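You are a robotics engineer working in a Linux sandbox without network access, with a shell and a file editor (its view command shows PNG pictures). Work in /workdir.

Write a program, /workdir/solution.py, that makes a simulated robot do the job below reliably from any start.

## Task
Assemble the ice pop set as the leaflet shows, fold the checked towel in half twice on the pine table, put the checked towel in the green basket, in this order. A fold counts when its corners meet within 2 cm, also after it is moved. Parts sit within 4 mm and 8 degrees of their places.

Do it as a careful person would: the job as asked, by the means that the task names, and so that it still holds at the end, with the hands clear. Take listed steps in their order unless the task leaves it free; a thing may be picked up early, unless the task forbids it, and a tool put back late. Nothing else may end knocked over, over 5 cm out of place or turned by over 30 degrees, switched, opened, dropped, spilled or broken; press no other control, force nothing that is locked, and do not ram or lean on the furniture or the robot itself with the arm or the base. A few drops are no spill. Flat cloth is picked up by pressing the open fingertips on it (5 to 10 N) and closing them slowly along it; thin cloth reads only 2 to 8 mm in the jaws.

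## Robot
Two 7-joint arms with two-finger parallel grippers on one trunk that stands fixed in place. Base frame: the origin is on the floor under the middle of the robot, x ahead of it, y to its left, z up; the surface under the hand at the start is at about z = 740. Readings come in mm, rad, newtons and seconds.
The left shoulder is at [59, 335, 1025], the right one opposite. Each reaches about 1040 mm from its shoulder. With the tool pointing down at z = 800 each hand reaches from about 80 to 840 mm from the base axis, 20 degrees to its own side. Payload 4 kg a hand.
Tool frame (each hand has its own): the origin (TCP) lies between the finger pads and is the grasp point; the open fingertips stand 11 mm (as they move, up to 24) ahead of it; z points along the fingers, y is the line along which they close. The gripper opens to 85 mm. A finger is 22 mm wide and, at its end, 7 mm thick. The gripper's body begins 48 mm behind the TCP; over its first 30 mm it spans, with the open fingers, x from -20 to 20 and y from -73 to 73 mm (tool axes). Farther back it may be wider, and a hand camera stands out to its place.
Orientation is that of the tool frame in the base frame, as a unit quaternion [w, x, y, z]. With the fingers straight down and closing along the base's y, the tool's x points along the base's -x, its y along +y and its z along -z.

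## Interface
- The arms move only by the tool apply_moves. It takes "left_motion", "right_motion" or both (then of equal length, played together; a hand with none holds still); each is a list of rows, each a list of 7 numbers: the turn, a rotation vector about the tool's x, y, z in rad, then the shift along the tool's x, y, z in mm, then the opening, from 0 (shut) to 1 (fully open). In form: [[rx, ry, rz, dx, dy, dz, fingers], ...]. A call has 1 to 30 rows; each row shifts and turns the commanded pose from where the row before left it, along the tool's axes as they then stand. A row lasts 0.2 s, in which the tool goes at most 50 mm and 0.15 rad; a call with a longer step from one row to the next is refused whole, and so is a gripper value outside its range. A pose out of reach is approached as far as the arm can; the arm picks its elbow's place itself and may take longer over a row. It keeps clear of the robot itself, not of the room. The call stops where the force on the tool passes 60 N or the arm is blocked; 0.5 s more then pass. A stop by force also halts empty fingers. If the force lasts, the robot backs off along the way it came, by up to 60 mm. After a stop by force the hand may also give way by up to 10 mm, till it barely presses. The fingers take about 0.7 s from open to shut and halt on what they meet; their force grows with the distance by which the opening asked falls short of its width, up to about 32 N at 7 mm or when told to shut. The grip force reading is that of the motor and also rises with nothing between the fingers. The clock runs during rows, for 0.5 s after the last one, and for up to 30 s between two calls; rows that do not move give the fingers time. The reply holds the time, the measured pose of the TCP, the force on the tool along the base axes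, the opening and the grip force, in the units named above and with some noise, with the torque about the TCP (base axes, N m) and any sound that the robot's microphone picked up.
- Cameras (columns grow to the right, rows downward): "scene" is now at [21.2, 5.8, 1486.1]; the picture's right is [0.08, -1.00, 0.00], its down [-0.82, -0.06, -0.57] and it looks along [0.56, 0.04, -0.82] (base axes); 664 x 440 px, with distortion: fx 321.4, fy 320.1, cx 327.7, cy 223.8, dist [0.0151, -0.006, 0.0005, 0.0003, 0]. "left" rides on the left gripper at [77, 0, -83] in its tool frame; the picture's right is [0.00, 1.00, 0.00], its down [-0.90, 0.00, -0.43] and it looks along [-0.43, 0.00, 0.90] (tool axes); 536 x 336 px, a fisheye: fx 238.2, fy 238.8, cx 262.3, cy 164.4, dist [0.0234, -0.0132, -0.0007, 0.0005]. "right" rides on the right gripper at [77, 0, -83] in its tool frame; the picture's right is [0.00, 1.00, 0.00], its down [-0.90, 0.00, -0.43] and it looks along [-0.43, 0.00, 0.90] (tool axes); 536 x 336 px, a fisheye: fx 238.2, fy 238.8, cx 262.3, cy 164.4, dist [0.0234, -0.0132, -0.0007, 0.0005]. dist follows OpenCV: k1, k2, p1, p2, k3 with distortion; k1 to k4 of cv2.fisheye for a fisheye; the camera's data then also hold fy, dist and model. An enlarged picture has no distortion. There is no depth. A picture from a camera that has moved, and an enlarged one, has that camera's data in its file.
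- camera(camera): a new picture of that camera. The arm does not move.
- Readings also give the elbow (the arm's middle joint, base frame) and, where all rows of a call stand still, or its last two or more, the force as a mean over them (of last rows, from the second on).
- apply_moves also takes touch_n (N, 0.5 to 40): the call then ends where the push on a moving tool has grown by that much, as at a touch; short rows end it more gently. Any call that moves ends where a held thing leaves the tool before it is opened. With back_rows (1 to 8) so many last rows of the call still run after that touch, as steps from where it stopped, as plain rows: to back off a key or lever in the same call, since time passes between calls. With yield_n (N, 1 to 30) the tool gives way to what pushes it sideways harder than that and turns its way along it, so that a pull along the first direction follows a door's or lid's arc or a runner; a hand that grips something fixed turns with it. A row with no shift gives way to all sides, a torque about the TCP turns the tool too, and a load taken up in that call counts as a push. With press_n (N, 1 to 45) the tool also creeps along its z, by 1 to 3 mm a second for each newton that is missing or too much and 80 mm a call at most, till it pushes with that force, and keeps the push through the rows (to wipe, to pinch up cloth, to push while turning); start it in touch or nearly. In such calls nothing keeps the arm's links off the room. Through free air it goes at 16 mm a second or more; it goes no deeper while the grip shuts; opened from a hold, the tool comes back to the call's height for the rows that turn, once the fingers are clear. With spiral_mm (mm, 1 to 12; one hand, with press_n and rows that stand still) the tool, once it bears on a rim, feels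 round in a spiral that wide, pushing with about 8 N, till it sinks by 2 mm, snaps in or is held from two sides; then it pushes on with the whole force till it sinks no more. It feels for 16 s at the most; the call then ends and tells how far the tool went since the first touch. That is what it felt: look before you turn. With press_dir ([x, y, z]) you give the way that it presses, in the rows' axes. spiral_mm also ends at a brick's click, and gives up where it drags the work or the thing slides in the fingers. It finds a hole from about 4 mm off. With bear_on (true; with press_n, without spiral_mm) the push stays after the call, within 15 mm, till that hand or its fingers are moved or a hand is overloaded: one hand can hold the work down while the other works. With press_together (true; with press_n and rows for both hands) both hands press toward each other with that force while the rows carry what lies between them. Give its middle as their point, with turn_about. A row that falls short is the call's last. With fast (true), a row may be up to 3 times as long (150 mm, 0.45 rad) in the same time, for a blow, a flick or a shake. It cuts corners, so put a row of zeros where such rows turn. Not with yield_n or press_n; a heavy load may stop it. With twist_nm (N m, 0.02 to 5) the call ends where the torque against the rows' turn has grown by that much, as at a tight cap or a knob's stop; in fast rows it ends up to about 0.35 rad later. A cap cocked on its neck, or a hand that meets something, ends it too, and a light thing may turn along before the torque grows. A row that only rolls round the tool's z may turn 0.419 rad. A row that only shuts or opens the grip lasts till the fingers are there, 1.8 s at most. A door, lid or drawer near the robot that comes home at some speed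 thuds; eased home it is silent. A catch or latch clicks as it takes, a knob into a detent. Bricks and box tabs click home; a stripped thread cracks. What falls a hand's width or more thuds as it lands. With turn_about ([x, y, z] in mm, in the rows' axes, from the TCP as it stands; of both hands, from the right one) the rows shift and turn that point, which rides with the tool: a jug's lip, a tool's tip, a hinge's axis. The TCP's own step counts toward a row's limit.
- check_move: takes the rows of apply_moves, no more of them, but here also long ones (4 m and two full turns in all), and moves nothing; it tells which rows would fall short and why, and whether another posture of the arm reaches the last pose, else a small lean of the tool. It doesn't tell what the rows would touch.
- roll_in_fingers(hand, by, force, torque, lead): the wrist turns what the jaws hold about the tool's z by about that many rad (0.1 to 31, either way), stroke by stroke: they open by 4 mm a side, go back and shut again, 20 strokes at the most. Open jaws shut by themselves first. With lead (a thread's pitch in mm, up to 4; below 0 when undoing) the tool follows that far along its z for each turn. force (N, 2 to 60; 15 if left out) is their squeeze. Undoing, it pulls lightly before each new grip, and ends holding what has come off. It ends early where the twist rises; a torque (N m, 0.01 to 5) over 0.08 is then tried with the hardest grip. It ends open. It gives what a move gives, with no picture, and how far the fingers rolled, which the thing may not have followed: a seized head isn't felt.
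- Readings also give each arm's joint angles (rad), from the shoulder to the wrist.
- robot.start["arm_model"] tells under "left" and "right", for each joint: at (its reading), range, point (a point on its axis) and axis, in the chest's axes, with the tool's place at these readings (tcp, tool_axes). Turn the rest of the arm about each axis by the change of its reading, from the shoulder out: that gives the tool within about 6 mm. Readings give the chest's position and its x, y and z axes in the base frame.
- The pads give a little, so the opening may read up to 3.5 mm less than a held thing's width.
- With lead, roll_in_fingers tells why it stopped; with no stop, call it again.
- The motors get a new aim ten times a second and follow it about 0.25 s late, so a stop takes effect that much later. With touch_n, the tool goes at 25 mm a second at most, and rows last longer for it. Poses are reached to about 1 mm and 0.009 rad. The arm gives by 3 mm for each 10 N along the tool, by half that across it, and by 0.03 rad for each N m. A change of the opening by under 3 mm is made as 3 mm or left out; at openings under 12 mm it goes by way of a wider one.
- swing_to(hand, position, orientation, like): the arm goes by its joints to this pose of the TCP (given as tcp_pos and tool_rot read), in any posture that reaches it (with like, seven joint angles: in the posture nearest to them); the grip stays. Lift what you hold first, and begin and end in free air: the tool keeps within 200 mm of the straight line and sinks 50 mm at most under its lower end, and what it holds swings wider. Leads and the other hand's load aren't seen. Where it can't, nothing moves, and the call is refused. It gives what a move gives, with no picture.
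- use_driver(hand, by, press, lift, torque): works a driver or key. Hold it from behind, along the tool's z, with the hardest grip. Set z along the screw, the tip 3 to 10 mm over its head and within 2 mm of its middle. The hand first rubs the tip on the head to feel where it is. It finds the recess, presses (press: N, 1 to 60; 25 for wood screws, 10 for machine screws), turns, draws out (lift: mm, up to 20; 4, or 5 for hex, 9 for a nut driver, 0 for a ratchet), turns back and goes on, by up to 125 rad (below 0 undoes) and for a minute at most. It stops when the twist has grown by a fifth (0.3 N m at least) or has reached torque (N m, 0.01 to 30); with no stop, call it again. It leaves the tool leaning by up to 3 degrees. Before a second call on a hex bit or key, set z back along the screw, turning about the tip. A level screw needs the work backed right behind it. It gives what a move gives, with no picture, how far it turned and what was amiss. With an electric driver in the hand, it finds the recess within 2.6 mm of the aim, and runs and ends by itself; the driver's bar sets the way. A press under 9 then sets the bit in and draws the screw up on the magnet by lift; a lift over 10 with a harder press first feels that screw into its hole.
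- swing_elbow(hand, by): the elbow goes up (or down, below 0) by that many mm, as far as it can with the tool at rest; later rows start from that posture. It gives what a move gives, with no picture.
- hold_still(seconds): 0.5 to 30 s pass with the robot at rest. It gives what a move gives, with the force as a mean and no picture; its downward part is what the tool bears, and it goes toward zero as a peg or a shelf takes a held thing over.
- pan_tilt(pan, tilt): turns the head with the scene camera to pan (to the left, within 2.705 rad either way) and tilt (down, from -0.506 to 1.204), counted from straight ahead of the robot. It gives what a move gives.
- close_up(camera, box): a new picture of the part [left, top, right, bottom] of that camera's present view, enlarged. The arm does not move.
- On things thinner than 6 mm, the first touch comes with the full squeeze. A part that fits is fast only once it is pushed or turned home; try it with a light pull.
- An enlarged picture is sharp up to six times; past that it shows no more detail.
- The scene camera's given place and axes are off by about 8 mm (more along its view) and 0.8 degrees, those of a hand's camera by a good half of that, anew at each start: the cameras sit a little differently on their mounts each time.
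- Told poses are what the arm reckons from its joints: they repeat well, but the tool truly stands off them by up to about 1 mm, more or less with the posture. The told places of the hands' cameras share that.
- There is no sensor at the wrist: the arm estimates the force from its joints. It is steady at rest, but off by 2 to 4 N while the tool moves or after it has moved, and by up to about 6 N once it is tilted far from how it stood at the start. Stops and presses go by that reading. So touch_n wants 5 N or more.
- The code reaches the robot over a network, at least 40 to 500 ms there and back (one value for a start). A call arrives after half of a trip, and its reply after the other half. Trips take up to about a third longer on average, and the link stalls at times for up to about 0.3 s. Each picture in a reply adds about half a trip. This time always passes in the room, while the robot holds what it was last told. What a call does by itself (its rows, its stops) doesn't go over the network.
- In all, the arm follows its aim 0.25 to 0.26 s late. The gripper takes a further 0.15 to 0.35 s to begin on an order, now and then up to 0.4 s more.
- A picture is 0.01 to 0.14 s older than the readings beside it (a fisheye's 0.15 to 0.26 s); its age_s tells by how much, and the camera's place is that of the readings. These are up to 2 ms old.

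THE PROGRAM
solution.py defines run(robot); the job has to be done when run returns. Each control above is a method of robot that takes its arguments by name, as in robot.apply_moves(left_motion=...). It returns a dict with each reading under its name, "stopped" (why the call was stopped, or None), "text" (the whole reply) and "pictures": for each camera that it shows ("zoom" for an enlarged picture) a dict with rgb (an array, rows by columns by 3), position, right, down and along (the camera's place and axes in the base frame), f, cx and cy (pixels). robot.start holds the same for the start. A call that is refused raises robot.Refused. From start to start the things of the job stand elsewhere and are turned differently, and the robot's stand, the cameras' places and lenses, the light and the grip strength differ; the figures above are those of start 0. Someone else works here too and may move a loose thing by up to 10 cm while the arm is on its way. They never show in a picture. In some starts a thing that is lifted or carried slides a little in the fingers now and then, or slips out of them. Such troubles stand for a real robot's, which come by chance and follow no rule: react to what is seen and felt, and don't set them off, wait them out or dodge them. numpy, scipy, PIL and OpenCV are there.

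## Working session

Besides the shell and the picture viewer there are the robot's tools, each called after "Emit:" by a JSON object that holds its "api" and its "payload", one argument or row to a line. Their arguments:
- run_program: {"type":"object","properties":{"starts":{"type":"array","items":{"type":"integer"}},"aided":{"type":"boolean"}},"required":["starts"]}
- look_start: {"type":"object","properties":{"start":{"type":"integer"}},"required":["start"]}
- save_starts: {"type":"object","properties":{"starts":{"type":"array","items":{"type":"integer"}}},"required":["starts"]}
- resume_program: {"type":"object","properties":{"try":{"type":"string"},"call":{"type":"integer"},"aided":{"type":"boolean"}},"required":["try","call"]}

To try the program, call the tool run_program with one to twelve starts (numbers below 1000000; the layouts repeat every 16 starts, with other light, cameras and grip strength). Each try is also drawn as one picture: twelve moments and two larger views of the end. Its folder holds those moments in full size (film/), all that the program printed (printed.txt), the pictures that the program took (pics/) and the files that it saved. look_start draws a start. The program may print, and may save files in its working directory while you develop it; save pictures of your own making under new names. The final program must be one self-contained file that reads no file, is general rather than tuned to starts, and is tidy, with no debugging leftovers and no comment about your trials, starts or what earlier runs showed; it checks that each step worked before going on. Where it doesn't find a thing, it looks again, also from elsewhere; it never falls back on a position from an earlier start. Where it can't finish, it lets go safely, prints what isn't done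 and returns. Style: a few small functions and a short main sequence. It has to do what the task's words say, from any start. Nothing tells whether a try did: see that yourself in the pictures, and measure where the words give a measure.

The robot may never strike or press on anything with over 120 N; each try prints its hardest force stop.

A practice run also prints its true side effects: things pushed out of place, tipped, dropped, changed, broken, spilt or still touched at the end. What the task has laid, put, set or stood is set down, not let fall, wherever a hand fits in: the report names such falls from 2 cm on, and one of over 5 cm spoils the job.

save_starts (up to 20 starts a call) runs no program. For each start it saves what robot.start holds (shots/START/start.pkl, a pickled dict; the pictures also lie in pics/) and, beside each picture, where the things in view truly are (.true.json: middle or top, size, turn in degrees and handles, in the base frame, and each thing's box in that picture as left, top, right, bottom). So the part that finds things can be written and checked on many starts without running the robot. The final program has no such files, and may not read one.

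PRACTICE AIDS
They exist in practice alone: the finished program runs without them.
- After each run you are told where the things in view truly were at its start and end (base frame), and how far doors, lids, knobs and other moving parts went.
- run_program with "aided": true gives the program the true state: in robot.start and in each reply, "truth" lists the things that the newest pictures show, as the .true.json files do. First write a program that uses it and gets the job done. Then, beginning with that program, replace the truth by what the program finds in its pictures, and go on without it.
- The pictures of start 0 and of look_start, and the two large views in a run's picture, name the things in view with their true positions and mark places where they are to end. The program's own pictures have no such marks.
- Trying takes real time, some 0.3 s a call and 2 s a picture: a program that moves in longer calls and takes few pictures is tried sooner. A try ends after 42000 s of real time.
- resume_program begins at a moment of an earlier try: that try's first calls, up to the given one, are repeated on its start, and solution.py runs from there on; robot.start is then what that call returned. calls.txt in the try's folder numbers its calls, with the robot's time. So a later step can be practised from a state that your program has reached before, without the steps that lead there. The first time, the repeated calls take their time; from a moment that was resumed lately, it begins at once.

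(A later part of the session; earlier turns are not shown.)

```bash
cd /workdir && cat src/d_calib.py src/e_shapes.py src/f_find.py
```

```text
# ---------------------------------------------------------------- correcting the cameras

def table_grid(low, high, pitch, z=TABLE + 1):
    x, y = np.meshgrid(*[np.arange(a, b, pitch) for a, b in zip(low, high)], indexing="ij")
    return np.stack([x, y, np.full(x.shape, z)], axis=-1)


def matched_marks(views, half, search, pitch=1.25):
    """Pixels (marks x views x 2, NaN if not found) of well-textured spots on the table."""
    grid = table_grid((180, -580), (880, 640), pitch)
    half, search = int(half / pitch), int(search / pitch)
    plans, steepness = [], []
    for view in views:
        plan = np.log(view.read(view.rgb[..., 1].astype(np.float32), grid) + 10)
        plans.append(cv2.GaussianBlur(plan, (0, 0), 1) - cv2.GaussianBlur(plan, (0, 0), 8))
        steep = (unit(view.eye - grid)[..., 2] * view.shows(grid)).astype(np.float32)
        steepness.append(cv2.erode(steep, np.ones((2 * (half + search) + 1,) * 2), borderValue=0))
    best = np.argmax(steepness, axis=0)
    texture = np.take_along_axis(np.array([cv2.cornerMinEigenVal(p, 9) for p in plans]), best[None], 0)[0]
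    usable = (np.sum(np.array(steepness) > 0.45, axis=0) > 2) & (texture > 3e-6)
    peaks = np.argwhere(usable & (texture == ndimage.maximum_filter(texture * usable, 17)))
    pixels = np.full((len(peaks), len(views), 2), np.nan)
    for n, (i, j) in enumerate(peaks):
        patch = plans[best[i, j]][i - half:i + half + 1, j - half:j + half + 1]
        for k, view in enumerate(views):
            if steepness[k][i, j] < 0.45:
                continue
            r = half + search
            score = cv2.matchTemplate(plans[k][i - r:i + r + 1, j - r:j + r + 1], patch, cv2.TM_CCOEFF_NORMED)
            a, b = np.unravel_index(score.argmax(), score.shape)
            if score[a, b] > 0.6 and 0 < min(a, b) and max(a, b) < 2 * search:
                shift = [a + summit(*score[a - 1:a + 2, b]), b + summit(*score[a, b - 1:b + 2]), search]
                pixels[n, k] = view.project(grid[i, j] + (np.array(shift) - search) * pitch)
    return pixels[np.isfinite(pixels[..., 0]).sum(axis=1) > 2]


def summit(before, at, after):
    """Where the parabola through three neighbouring values peaks, from the middle one."""
    return 0.5 * (before - after) / np.minimum(before - 2 * at + after, -1e-9)


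def calibrate(views, error):
    """Corrects error (six numbers a camera) so that the views agree on the marks on the table.

    Returns by how much they typically still miss each other.
    """
    cameras = sorted({view.camera for view in views})
    expected = np.tile([6.0, 6.0, 6.0, 0.01, 0.01, 0.01], len(cameras))

    def misses(guess, pixels, weight):
        for camera, values in zip(cameras, (guess * expected).reshape(-1, 6)):
            error[camera] = values
        for view in views:
            view.correct(error[view.camera])
        eyes = np.array([view.eye for view in views])
        rays = np.stack([view.rays(pixels[:, k]) for k, view in enumerate(views)], axis=1)
        across = np.eye(3) - rays[..., :, None] * rays[..., None, :]
        level = 0.02 * np.outer(UP, UP)
        matrix = np.einsum("nk,nkij->nij", weight, across) + level + 1e-6 * np.eye(3)
        target = np.einsum("nk,nkij,kj->ni", weight, across, eyes) + level @ UP * (TABLE + 1)
        marks = np.linalg.solve(matrix, target[..., None])[..., 0]
        return np.einsum("nkij,nkj->nki", across, marks[:, None] - eyes), marks[:, 2] - TABLE - 1

    def cost(guess, pixels, weight, flat):
        miss, height = misses(guess, pixels, weight)
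        return np.concatenate([(miss * np.sqrt(weight)[..., None]).ravel(), 0.3 * flat * height, guess])

    guess = np.zeros(len(expected))
    for half, search, scales in ((45, 26, (8, 5, 3, 2)), (16, 8, (2, 1, 0.7)), (14, 5, (0.7, 0.5))):
        pixels = matched_marks(views, half, search)
        found = np.isfinite(pixels[..., 0])
        pixels, weight = np.nan_to_num(pixels), found.astype(float)
        for scale in scales:
            miss, height = misses(guess, pixels, weight)
            weight = found / (1 + (norm(miss) / scale) ** 2) ** 2 + 1e-4 * found
            flat = 1 / (1 + (height / (2 * scale)) ** 2)
            guess = least_squares(cost, guess, args=(pixels, weight, flat), max_nfev=4).x
    return np.median(norm(misses(guess, pixels, weight)[0])[found])


# ---------------------------------------------------------------- shapes and colours

RING = heading(np.arange(32) * np.pi / 16)


def box(x, y, z):
    return np.array([[a, b, c] for a in x for b in y for c in z], float)


def lathe(*rings, at=(0, 0, 0)):
    """A convex piece given by its rings (radius, height) round the z axis."""
    return np.concatenate([RING * r + UP * h + at for r, h in rings])


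SOCKETS = np.array([[x, 5.8, 0.0] for x in (-96.0, -50.0, -4.0, 42.0)])
PIN = np.array([92.0, 5.8, 0.0])
DOT = np.array([0.0, -28.8, 8.0])
PEGS = np.array([[x, 72.0, 0.0] for x in (-93.0, -31.0, 31.0, 93.0)])
STICKS = ("red", "orange", "green", "purple")
STICK = [lathe((2.2, -44.5), (3.8, -40.5), (3.8, 3.5)), lathe((12.2, 3.5), (13.2, 5), (13.2, 9.5)),
         lathe((20, 9.5), (20, 12.6)), lathe((7.2, 12.6), (7.2, 38), (5.4, 42.8), (2, 44.5))]
SHAPES = {
    "rack": [box((-120, 120), (-32, 32), (0, 8)), lathe((2.7, 8), (2.7, 51), at=PIN),
             *[lathe((20.4, 8), (20.4, 36), at=socket) for socket in SOCKETS]],
    "board": [box((-120, 120), (-95, 95), (0, 10)), *[lathe((7.5, 10), (7.5, 62), at=peg) for peg in PEGS]],
    "mold": [lathe((14, -40), (15.3, -38.5), (16.7, 40))],
    "funnel": [lathe((22.2, -26), (22.2, -17), (6.6, 2)), lathe((6.6, 2), (5.9, 26))],
    **{colour: STICK for colour in STICKS},
}


def gripper(opening):
    """The hand as boxes in the tool frame: ranges of x, y and z."""
    tip, y = fingertip(opening), opening / 2
    finger = [[(-11, 11), (y, y + 7), (tip - 38, tip)],
              [(-11, 11), (y + 7, y + 13.5), (tip - 40, tip - 6.5)],
              [(-19.5, 19.5), (min(y, 22), y + 31.5), (tip - 60, tip - 39)],
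              [(-19.5, 19.5), (0, 74), (-100, tip - 60 - 0.25 * (85 - opening))]]
    mirrored = [[x, (-y[1], -y[0]), z] for x, y, z in finger]
    body = [[(-20, 20), (-38, 38), (-85, -47)], [(-40, 40), (-40, 40), (-200, -80)],
            [(-56, -30), (-18, 18), (-120, -81)], [(35, 108), (-20, 20), (-135, -72)],
            [(35, 78), (-46, 46), (-170, -135)], [(-48, 48), (-48, 48), (-360, -200)]]
    return np.array(finger + mirrored + body, float)


def ramp(value, zero, one):
    return np.clip((value - zero) / (one - zero), 0, 1)


def likeness(rgb, kind):
    """How much each pixel has the colour of that kind of thing, from 0 to 1."""
    r, g, b = cv2.split(cv2.log(cv2.GaussianBlur(rgb.astype(np.float32), (0, 0), 0.8) + 4))
    u, v = r - g, b - g
    tests = {
        "red": lambda: [ramp(u + 0.45 * v, 0.3, 0.75), ramp(u - 1.5 * v, 0.1, 0.6)],
        "towel": lambda: [ramp(u + 0.8 * v, 0.12, 0.55), ramp(u - 1.5 * v, 0.1, 0.6)],
        "orange": lambda: [ramp(u, 0.39, 0.57), ramp(u + 0.15 * v, 0.25, 0.42),
                           ramp(u + 0.8 * v, 0.4, 0.15)],
        "green": lambda: [ramp(-u - 0.3 * v, 0.0, 0.55), ramp(u, 0.2, -0.2), ramp(u + v, -0.35, -0.7)],
        "basket": lambda: [ramp(-u - 0.45 * v, 0.1, 0.4)],
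        "purple": lambda: [ramp(u + v, 0.15, 0.75), ramp(v, -0.05, 0.3)],
        "funnel": lambda: [ramp(-v - 1.3 * u, 0.25, 0.7), ramp(u, -0.15, 0.05), ramp(u + 0.15 * v, 0.38, 0.22)],
        "mold": lambda: [ramp(v - u, -0.65, 0.0), ramp(v - u, 0.8, 0.45), ramp(abs(u + v + 0.08), 0.4, 0.2),
                         ramp(g, 3.7, 4.1)],
        "rack": lambda: [ramp(v - u, -0.72, -0.4), ramp(v - u, 0.1, -0.1), ramp(abs(u + v + 0.08), 0.4, 0.2),
                         ramp(g, 3.9, 4.3)],
        "wood tone": lambda: [ramp(u + 0.35 * v, -0.05, 0.3)],
        "hole": lambda: [ramp(ndimage.grey_closing(r, 11) - r, 0.2, 1.0)],
        "clutter": lambda: [np.maximum(ramp(u - 0.4 * v, 0.38, 0.28), ramp(u, 0.15, 0.05))],
    }
    return np.min(tests[kind](), axis=0)


@dataclass(eq=False)
class Thing:
    """A thing of a known shape at a pose, and the share of its outline that the pictures showed."""
    kind: str
    p: np.ndarray
    R: np.ndarray
    seen: float = 0.0

    @property
    def axis(self):
        return self.R[:, 2]

    def at(self, local):
        return self.p + np.asarray(local) @ self.R.T

    def pieces(self):
        return [self.at(piece) for piece in SHAPES[self.kind]]


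def outline(view, thing, others):
    """Points on the thing's outline in the view that nothing hides, and their outward normals."""
    def hull_of(piece):
        pixels = np.clip(view.project(piece), -5000, 5000).astype(np.float32)
        corners = cv2.convexHull(pixels, returnPoints=False)[:, 0]
        return piece[corners], pixels[corners]

    def paint(pixels, margin):
        corners = np.int32(pixels * 16)
        cv2.fillConvexPoly(covered, corners, 1, shift=4)
        if margin:
            cv2.polylines(covered, [corners], True, 1, margin, shift=4)

    covered = np.zeros(view.rgb.shape[:2], np.uint8)
    scale = view.f / max((thing.p - view.eye) @ view.axes[:, 2], 30)
    points, normals = [], []
    for piece in thing.pieces():
        corners, pixels = hull_of(piece)
        paint(pixels, 0)
        sides = np.roll(pixels, -1, axis=0) - pixels
        ends = np.concatenate([[0], np.cumsum(norm(sides))])
        along = np.arange(0.01, ends[-1], max(2.5 * scale, 2))
        k = np.searchsorted(ends, along) - 1
        share = (along - ends[k]) / (ends[k + 1] - ends[k])
        points.append(corners[k] + share[:, None] * (np.roll(corners, -1, axis=0) - corners)[k])
        normals.append(unit(sides[k])[:, ::-1] * [1, -1])
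    points, normals = np.concatenate(points), np.concatenate(normals)
    hiding = [piece for other in others for piece in other.pieces() if piece[-1, 2] + piece[0, 2] > 2 * TABLE + 14
              and norm(piece.mean(axis=0) - view.eye) < norm(thing.p - view.eye) + 25]
    for piece in hiding + view.hands:
        if ((piece - view.eye) @ view.axes[:, 2]).min() > 5:
            paint(hull_of(piece)[1], int(2 * scale) + 1)
    free = view.shows(points, 3) & (sample(covered, view.project(points) + 1.8 * normals) == 0)
    return points[free], normals[free], scale


def edges(view, thing, others, reach):
    """The outline's points, how far the colour's edge lies outside each and how clear it is."""
    points, normals, scale = outline(view, thing, others)
    step = max(reach * scale / 8, 0.6)
    across = view.project(points)[:, None] + np.arange(-11, 12)[:, None] * step * normals[:, None]
    sums = np.cumsum(sample(view.likeness(thing.kind), across), axis=1)
    drop = (2 * sums[:, 3:-3] - sums[:, :-6] - sums[:, 6:]) / 3
    offsets = (np.arange(17) - 7.5) * step / scale
    best = np.argmax((drop * np.exp(-0.5 * (offsets / max(reach, 1.5 / scale)) ** 2))[:, 1:-1], axis=1) + 1
    before, at, after = (drop[np.arange(len(best)), best + k] for k in (-1, 0, 1))
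    offset = offsets[best] + np.clip(summit(before, at, after), -0.5, 0.5) * step / scale
    return points, normals @ view.axes[:, :2].T, offset, ramp(at, 0.06, 0.3), scale


COARSE, FINE = (7, 6, 5, 3.5, 2.5, 2, 1.5, 1.5), (3, 2.5, 2, 1.5, 1.5, 1.5)


def fit(thing, views, others=(), reaches=COARSE):
    """The thing moved so that its outline lies on the edges of its colour in all the views."""
    free = np.array([1, 1, 0, 0, 0, 1] if thing.kind == "rack" else [1, 1, 1, 1, 1, 0])
    for reach in reaches:
        stiffness, pull, support = np.diag([1, 1, 1, 400, 400, 400]) * 0.3, np.zeros(6), []
        for view in views:
            points, normals, offset, clear, scale = edges(view, thing, others, reach)
            rays = unit(points - view.eye)
            slant = rays @ view.axes[:, 2]
            normals = normals - view.axes[:, 2] * (np.sum(normals * rays, axis=1) / slant)[:, None]
            local = normals @ thing.R
            moves = np.hstack([local, np.cross((points - thing.p) @ thing.R, local)]) * free
            weight = clear / (1 + (offset / (0.5 * reach)) ** 2) ** 2
            stiffness += moves.T * weight @ moves
            pull += moves.T @ (weight * offset)
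            support.append([np.sum(clear / (1 + (offset / (0.6 + 0.6 / scale)) ** 2)), len(points)])
        change = np.linalg.solve(stiffness, pull)
        hits, counts = np.transpose(support)
        thing = Thing(thing.kind, thing.at(change[:3]), thing.R @ turn(change[3:]), hits.sum() / (counts.sum() + 10))
    return thing


# ---------------------------------------------------------------- finding the parts

AREA = np.array([[190.0, -200.0, TABLE + 2], [900.0, 680.0, TABLE + 150]])
VOXEL = 4.0


def votes(views, kind, points):
    """The mean likeness of the points over the views that show them."""
    shown = [view.shows(points) for view in views]
    total = sum(view.read(view.likeness(kind), points) * s for view, s in zip(views, shown))
    return total / np.maximum(sum(shown), 2.5)


@cache
def template(kind):
    """Points spread along the inside of a part, and points in a shell around it."""
    rings = np.concatenate([piece[::len(RING)] for piece in SHAPES[kind]])
    k = np.arange(120)
    height = np.linspace(rings[0, 2] + 1, rings[-1, 2] - 1, len(k))
    radius, around = np.interp(height, rings[:, 2], rings[:, 0]), heading(2.39996 * k)
    inside = around * (0.6 * radius)[:, None] + UP * height[:, None]
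    widest = rings[np.argmax(rings[:, 0])]
    brim = RING * (widest[0] - 4) + UP * widest[2]
    shell = around * (ndimage.maximum_filter(radius, 9) + 7)[:, None] + UP * height[:, None]
    ends = [RING[::3] * r + UP * (h + 8 * np.sign(h)) for r, _, h in rings[[0, -1]]]
    return np.concatenate([inside, brim]), np.concatenate([shell, *ends])


def directions(count):
    k = np.arange(count) + 0.5
    z = 1 - 2 * k / count
    return heading(2.39996 * k) * np.sqrt(1 - z * z)[:, None] + UP * z[:, None]


def upright_frame(axis):
    return frame(axis, [0.6, 0.8, 0.01])


def guesses(volume, kind):
    """The poses at which the part's template best matches the volume, best first."""
    inside, shell = template(kind)
    blobs = ndimage.gaussian_filter(volume, 2.2, mode="constant") - ndimage.gaussian_filter(volume, (7, 7, 2.2))
    blobs *= np.indices(volume.shape).sum(axis=0) % 2
    blobs /= ndimage.maximum_filter(blobs, 15) + 0.1
    cells = np.column_stack(np.unravel_index(np.argsort(-blobs, axis=None)[:2500], volume.shape))
    padded = np.pad(volume, 20)
    padded[:, :, :19] = -1
    strides = np.array(padded.strides) // padded.itemsize
    middle, frames = bulk(kind), upright_frame(directions(160))

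    def mean(points, R):
        offsets = np.rint((points - middle) @ R.T / VOXEL).astype(int) @ strides
        return padded.ravel()[((cells + 20) @ strides)[:, None] + offsets]

    scores = np.array([mean(inside, R).mean(axis=1) - 0.7 * mean(shell, R).clip(0).mean(axis=1) for R in frames])
    for n in np.argsort(-scores.max(axis=0)):
        R = frames[np.argmax(scores[:, n])]
        yield Thing(kind, AREA[0] + cells[n] * VOXEL - R @ middle, R)


def apart(a, b, by):
    """Whether the middle of a is farther than that from the axis of b."""
    offset = (a.p - b.p) @ b.R
    return norm(offset - UP * np.clip(offset[2], -35, 35)) > by


def bulk(kind):
    """Where a part is thickest, in its own frame."""
    return UP * {"mold": 0.0, "funnel": -14.0}.get(kind, 11.0)


def pointed(thing, axis):
    """The part turned about its bulk so that it points along axis."""
    R = upright_frame(axis)
    return Thing(thing.kind, thing.at(bulk(thing.kind)) - R @ bulk(thing.kind), R)


def best_fit(guess, views, others):
    """The best fit from the guess, the guess end for end, and the guess upright."""
    part = fit(guess, views, others)
    if part.seen < 0.15:
        return part
    axes = [-part.axis, UP, *(directions(12) if part.kind == "funnel" else [])]
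    fits = [part, *[fit(pointed(part, axis), views, others) for axis in axes]]
    return fit(max(fits, key=lambda thing: thing.seen), views, others, FINE)


def find_parts(views, kind, wanted, others):
    """Up to that many parts of one kind, apart from those among the others."""
    cells = np.moveaxis(np.mgrid[tuple(slice(a, b, VOXEL) for a, b in AREA.T)], 0, -1).astype(np.float32)
    volume = ramp(votes(views, kind, cells), 0.5 if kind == "mold" else 0.25, 1.0) ** 1.5
    known, found, tried = [thing for thing in others if thing.kind == kind], [], []
    for guess in guesses(volume, kind):
        if all(apart(guess, thing, 24) for thing in known + found) and all(apart(guess, t, 14) for t in tried):
            tried.append(guess)
            part = best_fit(guess, views, [*others, *found])
            on_rack = any(t.kind == "rack" and norm((t.p - part.p)[:2]) < 130 for t in others)
            rests = -5 < np.concatenate(part.pieces())[:, 2].min() - TABLE < (100 if on_rack else 40)
            if part.seen > 0.35 and rests and all(apart(part, thing, 24) for thing in known + found):
                found.append(part)
            if sum(thing.seen > 0.6 for thing in found) >= wanted or len(tried) > 8 * wanted + 8:
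                break
    return sorted(found, key=lambda thing: -thing.seen)[:wanted]


def best_matches(grid, maps, patterns, reach, angles):
    """The poses on the table at which the patterns, functions of x and y, match the maps; best first."""
    pitch = norm(grid[1, 0] - grid[0, 0])
    side = np.arange(-(reach // pitch), reach // pitch + 1) * pitch
    x, y = np.meshgrid(side, side, indexing="ij")
    scores = np.zeros((len(angles), *grid.shape[:2]), np.float32)
    for score, angle in zip(scores, angles):
        kernels = patterns(x * np.cos(angle) + y * np.sin(angle), y * np.cos(angle) - x * np.sin(angle))
        score += sum(cv2.filter2D(m.astype(np.float32), -1, k) for m, k in zip(maps, kernels))
    best = scores.max(axis=0)
    peaks = np.argwhere(best == ndimage.maximum_filter(best, int(100 / pitch)))
    for i, j in sorted(peaks, key=lambda cell: -best[tuple(cell)]):
        yield np.append(grid[i, j, :2], TABLE), turn(UP * angles[scores[:, i, j].argmax()])


def rectangle(x, y, half_length, half_width, surround=1.0):
    """A pattern that adds up what is inside a rectangle, less what is just around it."""
    beyond = np.maximum(abs(x) - half_length, abs(y) - half_width)
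    inside, around = beyond < 0, (beyond > 2) & (beyond < 18)
    return inside / inside.sum() - surround * around / around.sum()


def find_rack(views):
    """The rack, or None. Its coloured dots tell its ends apart."""
    def dots(rack):
        return sum(votes(views, colour, rack.at([socket + DOT]))[0] for colour, socket in zip(STICKS, SOCKETS))

    grid = table_grid(AREA[0][:2], AREA[1][:2], VOXEL, TABLE + 8)
    matches = best_matches(grid, [votes(views, "rack", grid)], lambda x, y: [rectangle(x, y, 120, 32, 1.4)],
                           150, np.arange(0, np.pi, 0.05))
    racks = [max((fit(Thing("rack", p, R * [end, end, 1]), views) for end in (1, -1)), key=dots)
             for p, R in islice(matches, 4)]
    rack = max(racks, key=lambda rack: rack.seen + 0.15 * dots(rack))
    return rack if dots(rack) > 0.4 and rack.seen > 0.25 else None


def find_board(views):
    """The drying board: yellower than the table, with dark holes at the tops of its pegs."""
    def median(kind, z):
        grid = table_grid(AREA[0][:2], AREA[1][:2], 3, z)
        values = np.ma.array([view.read(view.likeness(kind), grid) for view in views],
                             mask=[~view.shows(grid) for view in views])
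        return grid, np.ma.median(values, axis=0).filled(0)

    def patterns(x, y):
        pegs = sum(np.exp(-((x - a) ** 2 + (y - b) ** 2) / 12) for a, b, _ in PEGS)
        return rectangle(x, y, 120, 95), 3 * pegs / pegs.sum()

    grid, tone = median("wood tone", TABLE + 10)
    wood = median("clutter", TABLE + 10)[1] < 0.1
    yellower = np.clip((np.median(tone[wood & (tone > 0)]) - tone) / 0.12, -1, 1) * wood
    maps = [yellower, median("hole", TABLE + 61)[1]]
    return Thing("board", *next(best_matches(grid, maps, patterns, 180, np.arange(0, 2 * np.pi, 0.035))))


def find_clutter(views, things, board):
    """Points on whatever else stands on the table: tub, clothespins, basket and leaflet."""
    cells = np.moveaxis(np.mgrid[board.p[0] - 180:1000:5, -420:740:5, TABLE + 7:TABLE + 53:5], 0, -1)
    foreign, white, count = np.zeros((3, *cells.shape[:3]))
    for view in views:
        known = np.zeros(view.rgb.shape[:2], np.uint8)
        for piece in view.hands + [piece for thing in things for piece in thing.pieces()]:
            if ((piece - view.eye) @ view.axes[:, 2]).min() > 5:
                cv2.fillConvexPoly(known, cv2.convexHull(np.int32(view.project(piece))), 1)
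        shown = view.shows(cells) & (view.read(cv2.dilate(known, np.ones((7, 7))), cells) == 0)
        foreign += shown * view.read(ndimage.grey_closing(view.likeness("clutter"), 5), cells)
        white += shown * view.read(ndimage.grey_closing(view.likeness("rack"), 15), cells)
        count += shown
    solid = ndimage.binary_opening((count > 2) & (foreign > 0.85 * count), np.ones((3, 3, 1)))
    solid = np.logical_and.accumulate(solid, axis=2)
    tall = (solid & (white > 0.7 * count) & (cells[..., 0] > board.p[0]))[..., -1]
    tall = ndimage.binary_opening(tall, np.ones((5, 5)))
    wall = cells[tall & ~ndimage.binary_erosion(tall)][::2, -1]
    leaning = [wall + [0.3 * rise, 0, rise] for rise in range(0, 230, 10)]
    return np.concatenate([cells[solid & ~ndimage.binary_erosion(solid, border_value=1)],
                           cells[::2, ::2, -1][solid[::2, ::2, -1]], *leaning])
```

```bash
cd /workdir && cat src/g_plan.py src/h_assemble.py
```

```text
# ---------------------------------------------------------------- planning a grip

CARRY, HOVER, PLAY = TABLE + 215, 55.0, 12.0
SEATS = [*[("mold", socket + 48 * UP) for socket in SOCKETS],
         *[(colour, socket + 78.5 * UP) for colour, socket in zip(STICKS, SOCKETS)], ("funnel", PIN + 34 * UP)]


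@dataclass(eq=False)
class Hold:
    """A pose of the tool in a part's frame, the part's width there and how poor a hold it is."""
    p: np.ndarray
    R: np.ndarray
    width: float
    cost: float


@dataclass(eq=False)
class Plan:
    cost: float
    part: Thing
    goal: Thing
    hold: Hold
    pick: tuple
    place: tuple
    seat: int = None


# Where a part can be held: height along its axis, width, lowest height for a fingertip, extra cost.
END_GRIPS = {"mold": [(24, 32.8, 0, 0)], "funnel": [(16, 12.4, 3.5, 0)], "stick": [(28, 14.4, 14.6, 0)]}
OTHER_GRIPS = {"mold": [(0, 32, -99, 0), (-24, 31.2, -99, 0.3)], "funnel": [(-21.5, 44.4, -99, 1)],
               "stick": [(-12, 7.6, -99, 0.3), (-22, 7.6, -99, 0.6), (11, 40, -99, 2)]}


@cache
def holds(kind, for_seating):
    """The holds on a part, best first. For seating it, the fingers come from its upper end."""
    family = "stick" if kind in STICKS else kind
    found = []
    for height, width, shoulder, extra in END_GRIPS[family] + ([] if for_seating else OTHER_GRIPS[family]):
        for tilt in np.radians(np.arange(-84, 85, 12) if for_seating else np.arange(-168, 181, 12)):
            R = frame([np.sin(tilt), 0, -np.cos(tilt)], [0, 1, 0])
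            for depth, cost in ((10, 0.0), (7, 0.3), (4.5, 1.0)):
                level = max(height, shoulder + depth * np.cos(tilt) + 11 * abs(np.sin(tilt)))
                p = UP * level - R[:, 2] * (fingertip(width) - depth)
                if box_gaps((skin(kind) - p) @ R, gripper(width + PLAY)).min() > 1.5:
                    found.append(Hold(p, R, width, extra + cost + for_seating * abs(tilt)))
    return sorted(found, key=lambda hold: hold.cost)


@cache
def skin(kind):
    """Points all over a shape's surface."""
    points = []
    for piece in SHAPES[kind]:
        faces = ConvexHull(piece).equations
        spans = [slice(a, b + 3, 4) for a, b in zip(piece.min(axis=0), piece.max(axis=0))]
        cells = np.mgrid[tuple(spans)].reshape(3, -1).T
        beyond = cells @ faces[:, :3].T + faces[:, 3]
        gap = beyond.max(axis=1, keepdims=True)
        points += [(cells - gap * faces[beyond.argmax(axis=1), :3])[abs(gap[:, 0]) <= 2], piece[::2]]
    return np.concatenate(points)


def box_gaps(points, boxes):
    """How near the points come to each box."""
    outside = np.maximum(abs(points[:, None] - boxes.mean(axis=2)) - np.ptp(boxes, axis=2) / 2, 0)
    return np.sqrt(np.einsum("nki,nki->nk", outside, outside).min(axis=0, initial=1e6))


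def clearance(pose, opening, obstacles):
    """The least gap from the hand to the table and the obstacles; behind the fingers it counts a third."""
    boxes = gripper(opening)
    heights = pose[0][2] + boxes.mean(axis=2) @ pose[1][2] - np.ptp(boxes, axis=2) @ abs(pose[1][2]) / 2 - TABLE
    local = (obstacles - pose[0]) @ pose[1]
    near = local[(local[:, 2] < 36) & (abs(local[:, 1]) < 100) & (abs(local[:, 0] - 25) < 110)]
    return np.min(np.minimum(heights, box_gaps(near, boxes)) / np.where(boxes[:, 2, 1] > -30, 1, 3))


def way_up(pose):
    """From a pose at the table up to the height for carrying, then in to where the hand can turn."""
    above = np.where([False, False, True], CARRY, pose[0])
    return [(above, pose[1]), (np.minimum(above, [570, np.inf, np.inf]), pose[1])]


def best_stance(part, hold, obstacles, limit):
    """The cheapest pose round the part's axis for that hold, with its cost, if under the limit."""
    spins = part.R @ turn(UP * np.arange(0, 2 * np.pi, np.pi / 24)[:, None])
    pose = part.p + spins @ hold.p, spins @ hold.R
    hover = backed(pose, HOVER)
    room = np.min([posture("left", *stop)[1] for stop in (pose, hover, *way_up(pose), *way_up(hover))], axis=0)
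    fingers, camera = pose[1][:, :, 2], pose[1][:, :, 0]
    costs = (1 + fingers[:, 2]) + 2 * ramp(room, 0.45, 0.05) ** 2 + 0.1 * (1 - camera @ [0.6, 0.8, 0])
    costs[(room < 0.05) | (fingers[:, 2] > -0.05)] = np.inf
    best = limit, None
    for k in np.argsort(costs):
        if costs[k] >= best[0]:
            break
        stance = pose[0][k], pose[1][k]
        gap = clearance(stance, hold.width + PLAY, obstacles)
        if gap > 1 and costs[k] + 3 * ramp(gap, 8, 1) ** 2 < best[0]:
            gap = min(gap, clearance(backed(stance, HOVER), hold.width + PLAY, obstacles))
            if gap > 1 and costs[k] + 3 * ramp(gap, 8, 1) ** 2 < best[0]:
                best = costs[k] + 3 * ramp(gap, 8, 1) ** 2, stance
    return best


@dataclass
class Bench:
    """What is known to stand on the table, and which of the rack's seats are filled."""
    rack: Thing
    board: Thing
    clutter: np.ndarray
    loose: list
    filled: list

    def seat(self, number):
        kind, p = SEATS[number]
        return Thing(kind, self.rack.at(p), self.rack.R)

    def things(self, but=None):
        return [t for t in [self.rack, self.board, *self.loose, *map(self.seat, self.filled)] if t is not but]

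    def obstacles(self, but=None):
        return np.concatenate([self.clutter, *[thing.at(skin(thing.kind)) for thing in self.things(but)]])

    def next_seats(self):
        """The seats that the leaflet's present step has left; molds go in from the right."""
        empty = [n for n in range(len(SEATS)) if n not in self.filled]
        empty = [n for n in empty if n // 4 == empty[0] // 4]
        return [min(empty, key=lambda n: self.seat(n).p[1])] if empty and empty[0] < 4 else empty

    def plan(self, parts, goals, for_seating=True):
        """The cheapest way to take one of the parts to a goal of its kind, or None."""
        best = None
        for part in parts:
            obstacles = self.obstacles(but=part)
            for hold in holds(part.kind, for_seating):
                limit = (best.cost - 0.02 if best else 20.0) - hold.cost
                pick_cost, pick = best_stance(part, hold, obstacles, limit)
                for goal in goals:
                    if pick and goal.kind == part.kind:
                        place_cost, place = best_stance(goal, hold, obstacles, limit - pick_cost)
                        if place:
                            best = Plan(hold.cost + pick_cost + place_cost, part, goal, hold, pick, place)
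                            limit = pick_cost + place_cost - 0.02
        return best

    def free_spot(self, points, but=None):
        """The spot on the board where points given from it have most room, and that room."""
        others = self.obstacles(but)
        others = KDTree(others[others[:, 2] > TABLE + 13])
        spots = [self.board.at([x, y, 10]) for x in (-60, -30, 0, 30, 60) for y in (-50, -20, 10)]
        return max(((spot, others.query(spot + points)[0].min()) for spot in spots), key=lambda pair: pair[1])

    def resting_places(self, part):
        """Free places on the board at which the part would lie or stand handily."""
        places = []
        for tilt, height in {"mold": [(0, 41), (1.55, 17.5)], "funnel": [(0, 34)]}.get(part.kind, [(1.36, 18.5)]):
            for yaw in (1.1, 1.6, 2.1, -1.6) if tilt else (0,):
                R = upright_frame(heading(yaw) * np.sin(tilt) + UP * np.cos(tilt))
                spot, room = self.free_spot(UP * height + skin(part.kind) @ R.T, but=part)
                if room > 8:
                    places.append(Thing(part.kind, spot + UP * height, R))
        return places

    def next_plan(self):
        """The next transfer: to a seat, or, for a part that lies awkwardly, to a better place first."""
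        numbers = self.next_seats()
        seats = [self.seat(n) for n in numbers]
        parts = [part for part in self.loose if part.kind in [seat.kind for seat in seats]]
        direct = self.plan(parts, seats)
        if direct:
            direct.seat = numbers[seats.index(direct.goal)]
            if direct.cost < 5.2:
                return direct
        for part in parts:
            rest = replace(self, loose=[other for other in self.loose if other is not part])
            onward = [rest.plan([place], seats) for place in self.resting_places(part)]
            detour = self.plan([part], [plan.part for plan in onward if plan and plan.cost < 4], False)
            if detour and (not direct or detour.cost < direct.cost):
                return detour
        return direct


# ---------------------------------------------------------------- assembling the ice pop set

PARTS_AREA, TOWEL_AREA = np.array([520.0, 280.0, TABLE + 10]), np.array([450.0, -170.0, TABLE])
PARTS_EYES = [((350, 300, 1170), 140), ((520, 560, 1170), 90), ((660, 300, 1150), 0),
              ((520, 30, 1160), -90), ((500, 280, 1180), -30)]
TOWEL_EYES = [((300, -330, 1130), -150), ((450, -430, 1130), -90), ((620, -200, 1130), 0), ((450, 20, 1130), 90)]


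def look_from(rig, hand, eye, azimuth, target, radius):
    rig.travel(hand, viewpoint(np.array(eye, float), target, np.radians(azimuth)))
    return rig.look(hand, target, radius)


def survey(rig):
    """Pictures of the parts from all round; the left hand stays out of the head's picture."""
    views = [look_from(rig, "left", *eye, PARTS_AREA, 400) for eye in PARTS_EYES[:2]]
    views.append(rig.look("scene", PARTS_AREA, 380))
    return views + [look_from(rig, "left", *eye, PARTS_AREA, 400) for eye in PARTS_EYES[2:]]


def first_survey(rig):
    """Looks over the whole table, corrects the cameras and leaves the right hand watching the parts."""
    rig.face_table()
    look_from(rig, "left", *PARTS_EYES[0], PARTS_AREA, 400)
    extra = [look_from(rig, "right", *eye, TOWEL_AREA, 330) for eye in TOWEL_EYES]
    extra.append(look_from(rig, "right", (400, -400, 1180), -90, PARTS_AREA, 400))
    extra.append(rig.look("scene", TOWEL_AREA, 260))
    views = survey(rig)
    extra.append(look_from(rig, "left", (470, 170, 1120), 45, TOWEL_AREA + [0, 170, 0], 300))
    if calibrate(views + extra, rig.error) > 1:
        raise Mishap("the cameras disagree")
    return views


def deviation(a, b):
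    """How far apart two poses of a part are, in mm and rad."""
    return norm(a.p - b.p), norm(turn_onto(a.axis, b.axis))


def is_seated(seat, views, others):
    part = fit(seat, views, others, COARSE[2:])
    distance, angle = deviation(part, seat)
    return part.seen > 0.22 and distance < 5.5 and abs(part.p[2] - seat.p[2]) < 3.8 and angle < 0.13


def take_stock(views):
    """The bench as these pictures show it."""
    rack = find_rack(views)
    if not rack:
        raise Mishap("the rack was not seen")
    bench = Bench(rack, find_board(views), None, [], [])
    for number in reversed(range(len(SEATS))):
        under_stick = number < 4 and number + 4 in bench.filled
        if under_stick or is_seated(bench.seat(number), views, bench.things()):
            bench.filled.append(number)
    for kind in (*STICKS, "funnel", "mold"):
        wanted = sum(SEATS[n][0] == kind for n in range(len(SEATS)) if n not in bench.filled)
        if wanted:
            bench.loose += find_parts(views, kind, wanted, bench.things())
    bench.clutter = find_clutter(views, [t for t in bench.things() if t is not bench.board], bench.board)
    return bench


def close_ups(rig, point, radius=65):
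    return [rig.look(camera, point, radius) for camera in ("left", "right", "scene")]


def measure(views, guesses, others):
    """The fit from the first guess, unless that from another is clearly better."""
    fits = [fit(fit(guess, views, others), views, others, FINE) for guess in guesses]
    return max(fits, key=lambda thing: thing.seen + 0.06 * (thing is fits[0]))


def carried(pose, part, goal):
    """The tool's pose after the least motion that takes the part to the goal."""
    R = turn(turn_onto(part.axis, goal.axis))
    return goal.p + R @ (pose[0] - part.p), R @ pose[1]


def cross_to(rig, pose):
    """Takes the left hand up, over the table and down to the pose."""
    if rig.aim["left"][0][2] < CARRY + 1:
        rig.go("left", *way_up(rig.aim["left"]))
    above, inward = way_up(pose)
    rig.travel("left", inward)
    if norm(pose[0] - inward[0]) > 1:
        rig.go("left", above, pose)


def check_hold(rig, hold):
    if not -5 < rig.width("left") - hold.width < 2.5:
        raise Mishap("the part is not in the fingers")


def pick_up(rig, bench, plan):
    """Takes the plan's part. False if, seen from close by, it lies otherwise than was planned for."""
    rig.opening["left"] = plan.hold.width + PLAY
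    cross_to(rig, backed(plan.pick, HOVER))
    guesses = [plan.part, pointed(plan.part, -plan.part.axis)] if plan.part.kind == "mold" else [plan.part]
    part = measure(close_ups(rig, plan.part.p), guesses, bench.things(but=plan.part))
    if part.seen < 0.35:
        raise Mishap(f"the {part.kind} part is no longer there")
    bench.loose.remove(plan.part)
    distance, angle = deviation(part, plan.part)
    if distance > 5 or angle > 0.15:
        bench.loose.append(part)
        return False
    pose = carried(plan.pick, plan.part, part)
    rig.go("left", backed(pose, 35))
    rig.go("left", pose, touch_n=8)
    rig.grip("left", *[max(plan.hold.width - (4 if part.kind == "mold" else 9), 0)] * 2)
    check_hold(rig, plan.hold)
    rig.go("left", shifted(pose, 55 * (part.axis if part.axis[2] > 0.9 else UP)), step=14)
    return True


def held_part(rig, kind, hold, others):
    """The part as it really sits in the fingers, and the hold that this amounts to."""
    check_hold(rig, hold)
    p, R = rig.pose("left")
    pads = p + R[:, 2] * 15
    expected = Thing(kind, p - R @ hold.R.T @ hold.p, R @ hold.R.T)
    swings = [turn(R[:, 1] * angle) for angle in (0, -0.25, 0.25)]
    guesses = [Thing(kind, pads + S @ (expected.p - pads) - UP * drop, S @ expected.R)
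               for S in swings for drop in (0, 10)]
    part = measure(close_ups(rig, expected.p), guesses, others)
    if part.seen < 0.3:
        raise Mishap("the part in the fingers was not seen")
    return part, replace(hold, p=(p - part.p) @ part.R, R=part.R.T @ R)


def lower(rig, pose, depth):
    """Lowers the held part by feel over the last depth mm. False if it was held up short of the pose."""
    rig.go("left", way_up(pose)[0], shifted(pose, UP * (depth + 8)))
    rig.move("left", shifted(pose, -UP), touch_n=8)
    return rig.pose("left")[0][2] - pose[0][2] < 2.5


def track_rack(rig, bench):
    views = close_ups(rig, bench.rack.p + 20 * UP, 140)
    bench.rack = fit(bench.rack, views, bench.things(but=bench.rack), COARSE[2:])
    if bench.rack.seen < 0.25:
        raise Mishap("the rack is no longer there")


def put_down(rig, bench, plan):
    """Brings the held part to the plan's goal, aiming by what the cameras show of it over bare wood."""
    hold, goal, place = plan.hold, plan.goal, plan.place
    depth = 0 if plan.seat is None else {"mold": 28, "funnel": 43}.get(goal.kind, 54)
    for _ in range(4):
        cross_to(rig, way_up(shifted(place, [85, 0, 0]))[1])
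        if plan.seat is not None:
            track_rack(rig, bench)
            goal = bench.seat(plan.seat)
        part, hold = held_part(rig, goal.kind, hold, bench.things())
        pose = carried(rig.aim["left"], part, goal)
        if norm(pose[0] - place[0]) > 7 or norm(turn_of(pose[1].T @ place[1])) > 0.12:
            place = best_stance(goal, hold, bench.obstacles(), 20)[1]
            if not place:
                break
        elif lower(rig, pose, depth):
            rig.grip("left", *[hold.width + PLAY] * 2)
            rig.go("left", backed(rig.aim["left"], HOVER), step=20)
            return goal
    raise Mishap("the part would not go in")


def set_aside(rig, bench):
    """Lowers whatever the left hand still holds onto a free spot of the board."""
    if 3 < rig.width("left") > rig.opening["left"] + 1.5:
        spot, R = bench.free_spot(20 * UP)[0], rig.aim["left"][1]
        rig.move("left", way_up(rig.aim["left"])[0], way_up((spot, R))[0])
        rig.move("left", (spot + 15 * UP, R), touch_n=8)


def transfer(rig, bench):
    """Moves the next part, and notes where it then is."""
    plan = bench.next_plan()
    if not plan:
        raise Mishap("no part for the next step was found or could be gripped")
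    if not pick_up(rig, bench, plan):
        return
    try:
        goal = put_down(rig, bench, plan)
    except Mishap:
        set_aside(rig, bench)
        raise
    views = close_ups(rig, goal.p)
    if plan.seat is None:
        bench.loose.append(measure(views, [goal], bench.things()))
    elif is_seated(goal, views, bench.things()):
        bench.filled.append(plan.seat)
    else:
        raise Mishap(f"the {goal.kind} part does not sit right")


def withdraw(rig):
    """Brings the left hand clear of the table, empty."""
    if rig.aim["left"][0][2] < CARRY - 1:
        rig.grip("left", *[min(rig.width("left") + PLAY, FULL_OPENING)] * 2)
        rig.move("left", backed(rig.aim["left"], 30), step=15)
        rig.move("left", *way_up(rig.aim["left"]))


def assemble(rig):
    bench, calibrated = None, False
    for _ in range(30):
        try:
            if not bench:
                bench = take_stock(survey(rig) if calibrated else first_survey(rig))
                calibrated = True
            if not bench.next_seats():
                return
            transfer(rig, bench)
        except Mishap as mishap:
            print("Looking again:", mishap)
            withdraw(rig)
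            bench = None
    raise Unfinished("the ice pop set is not assembled")
```

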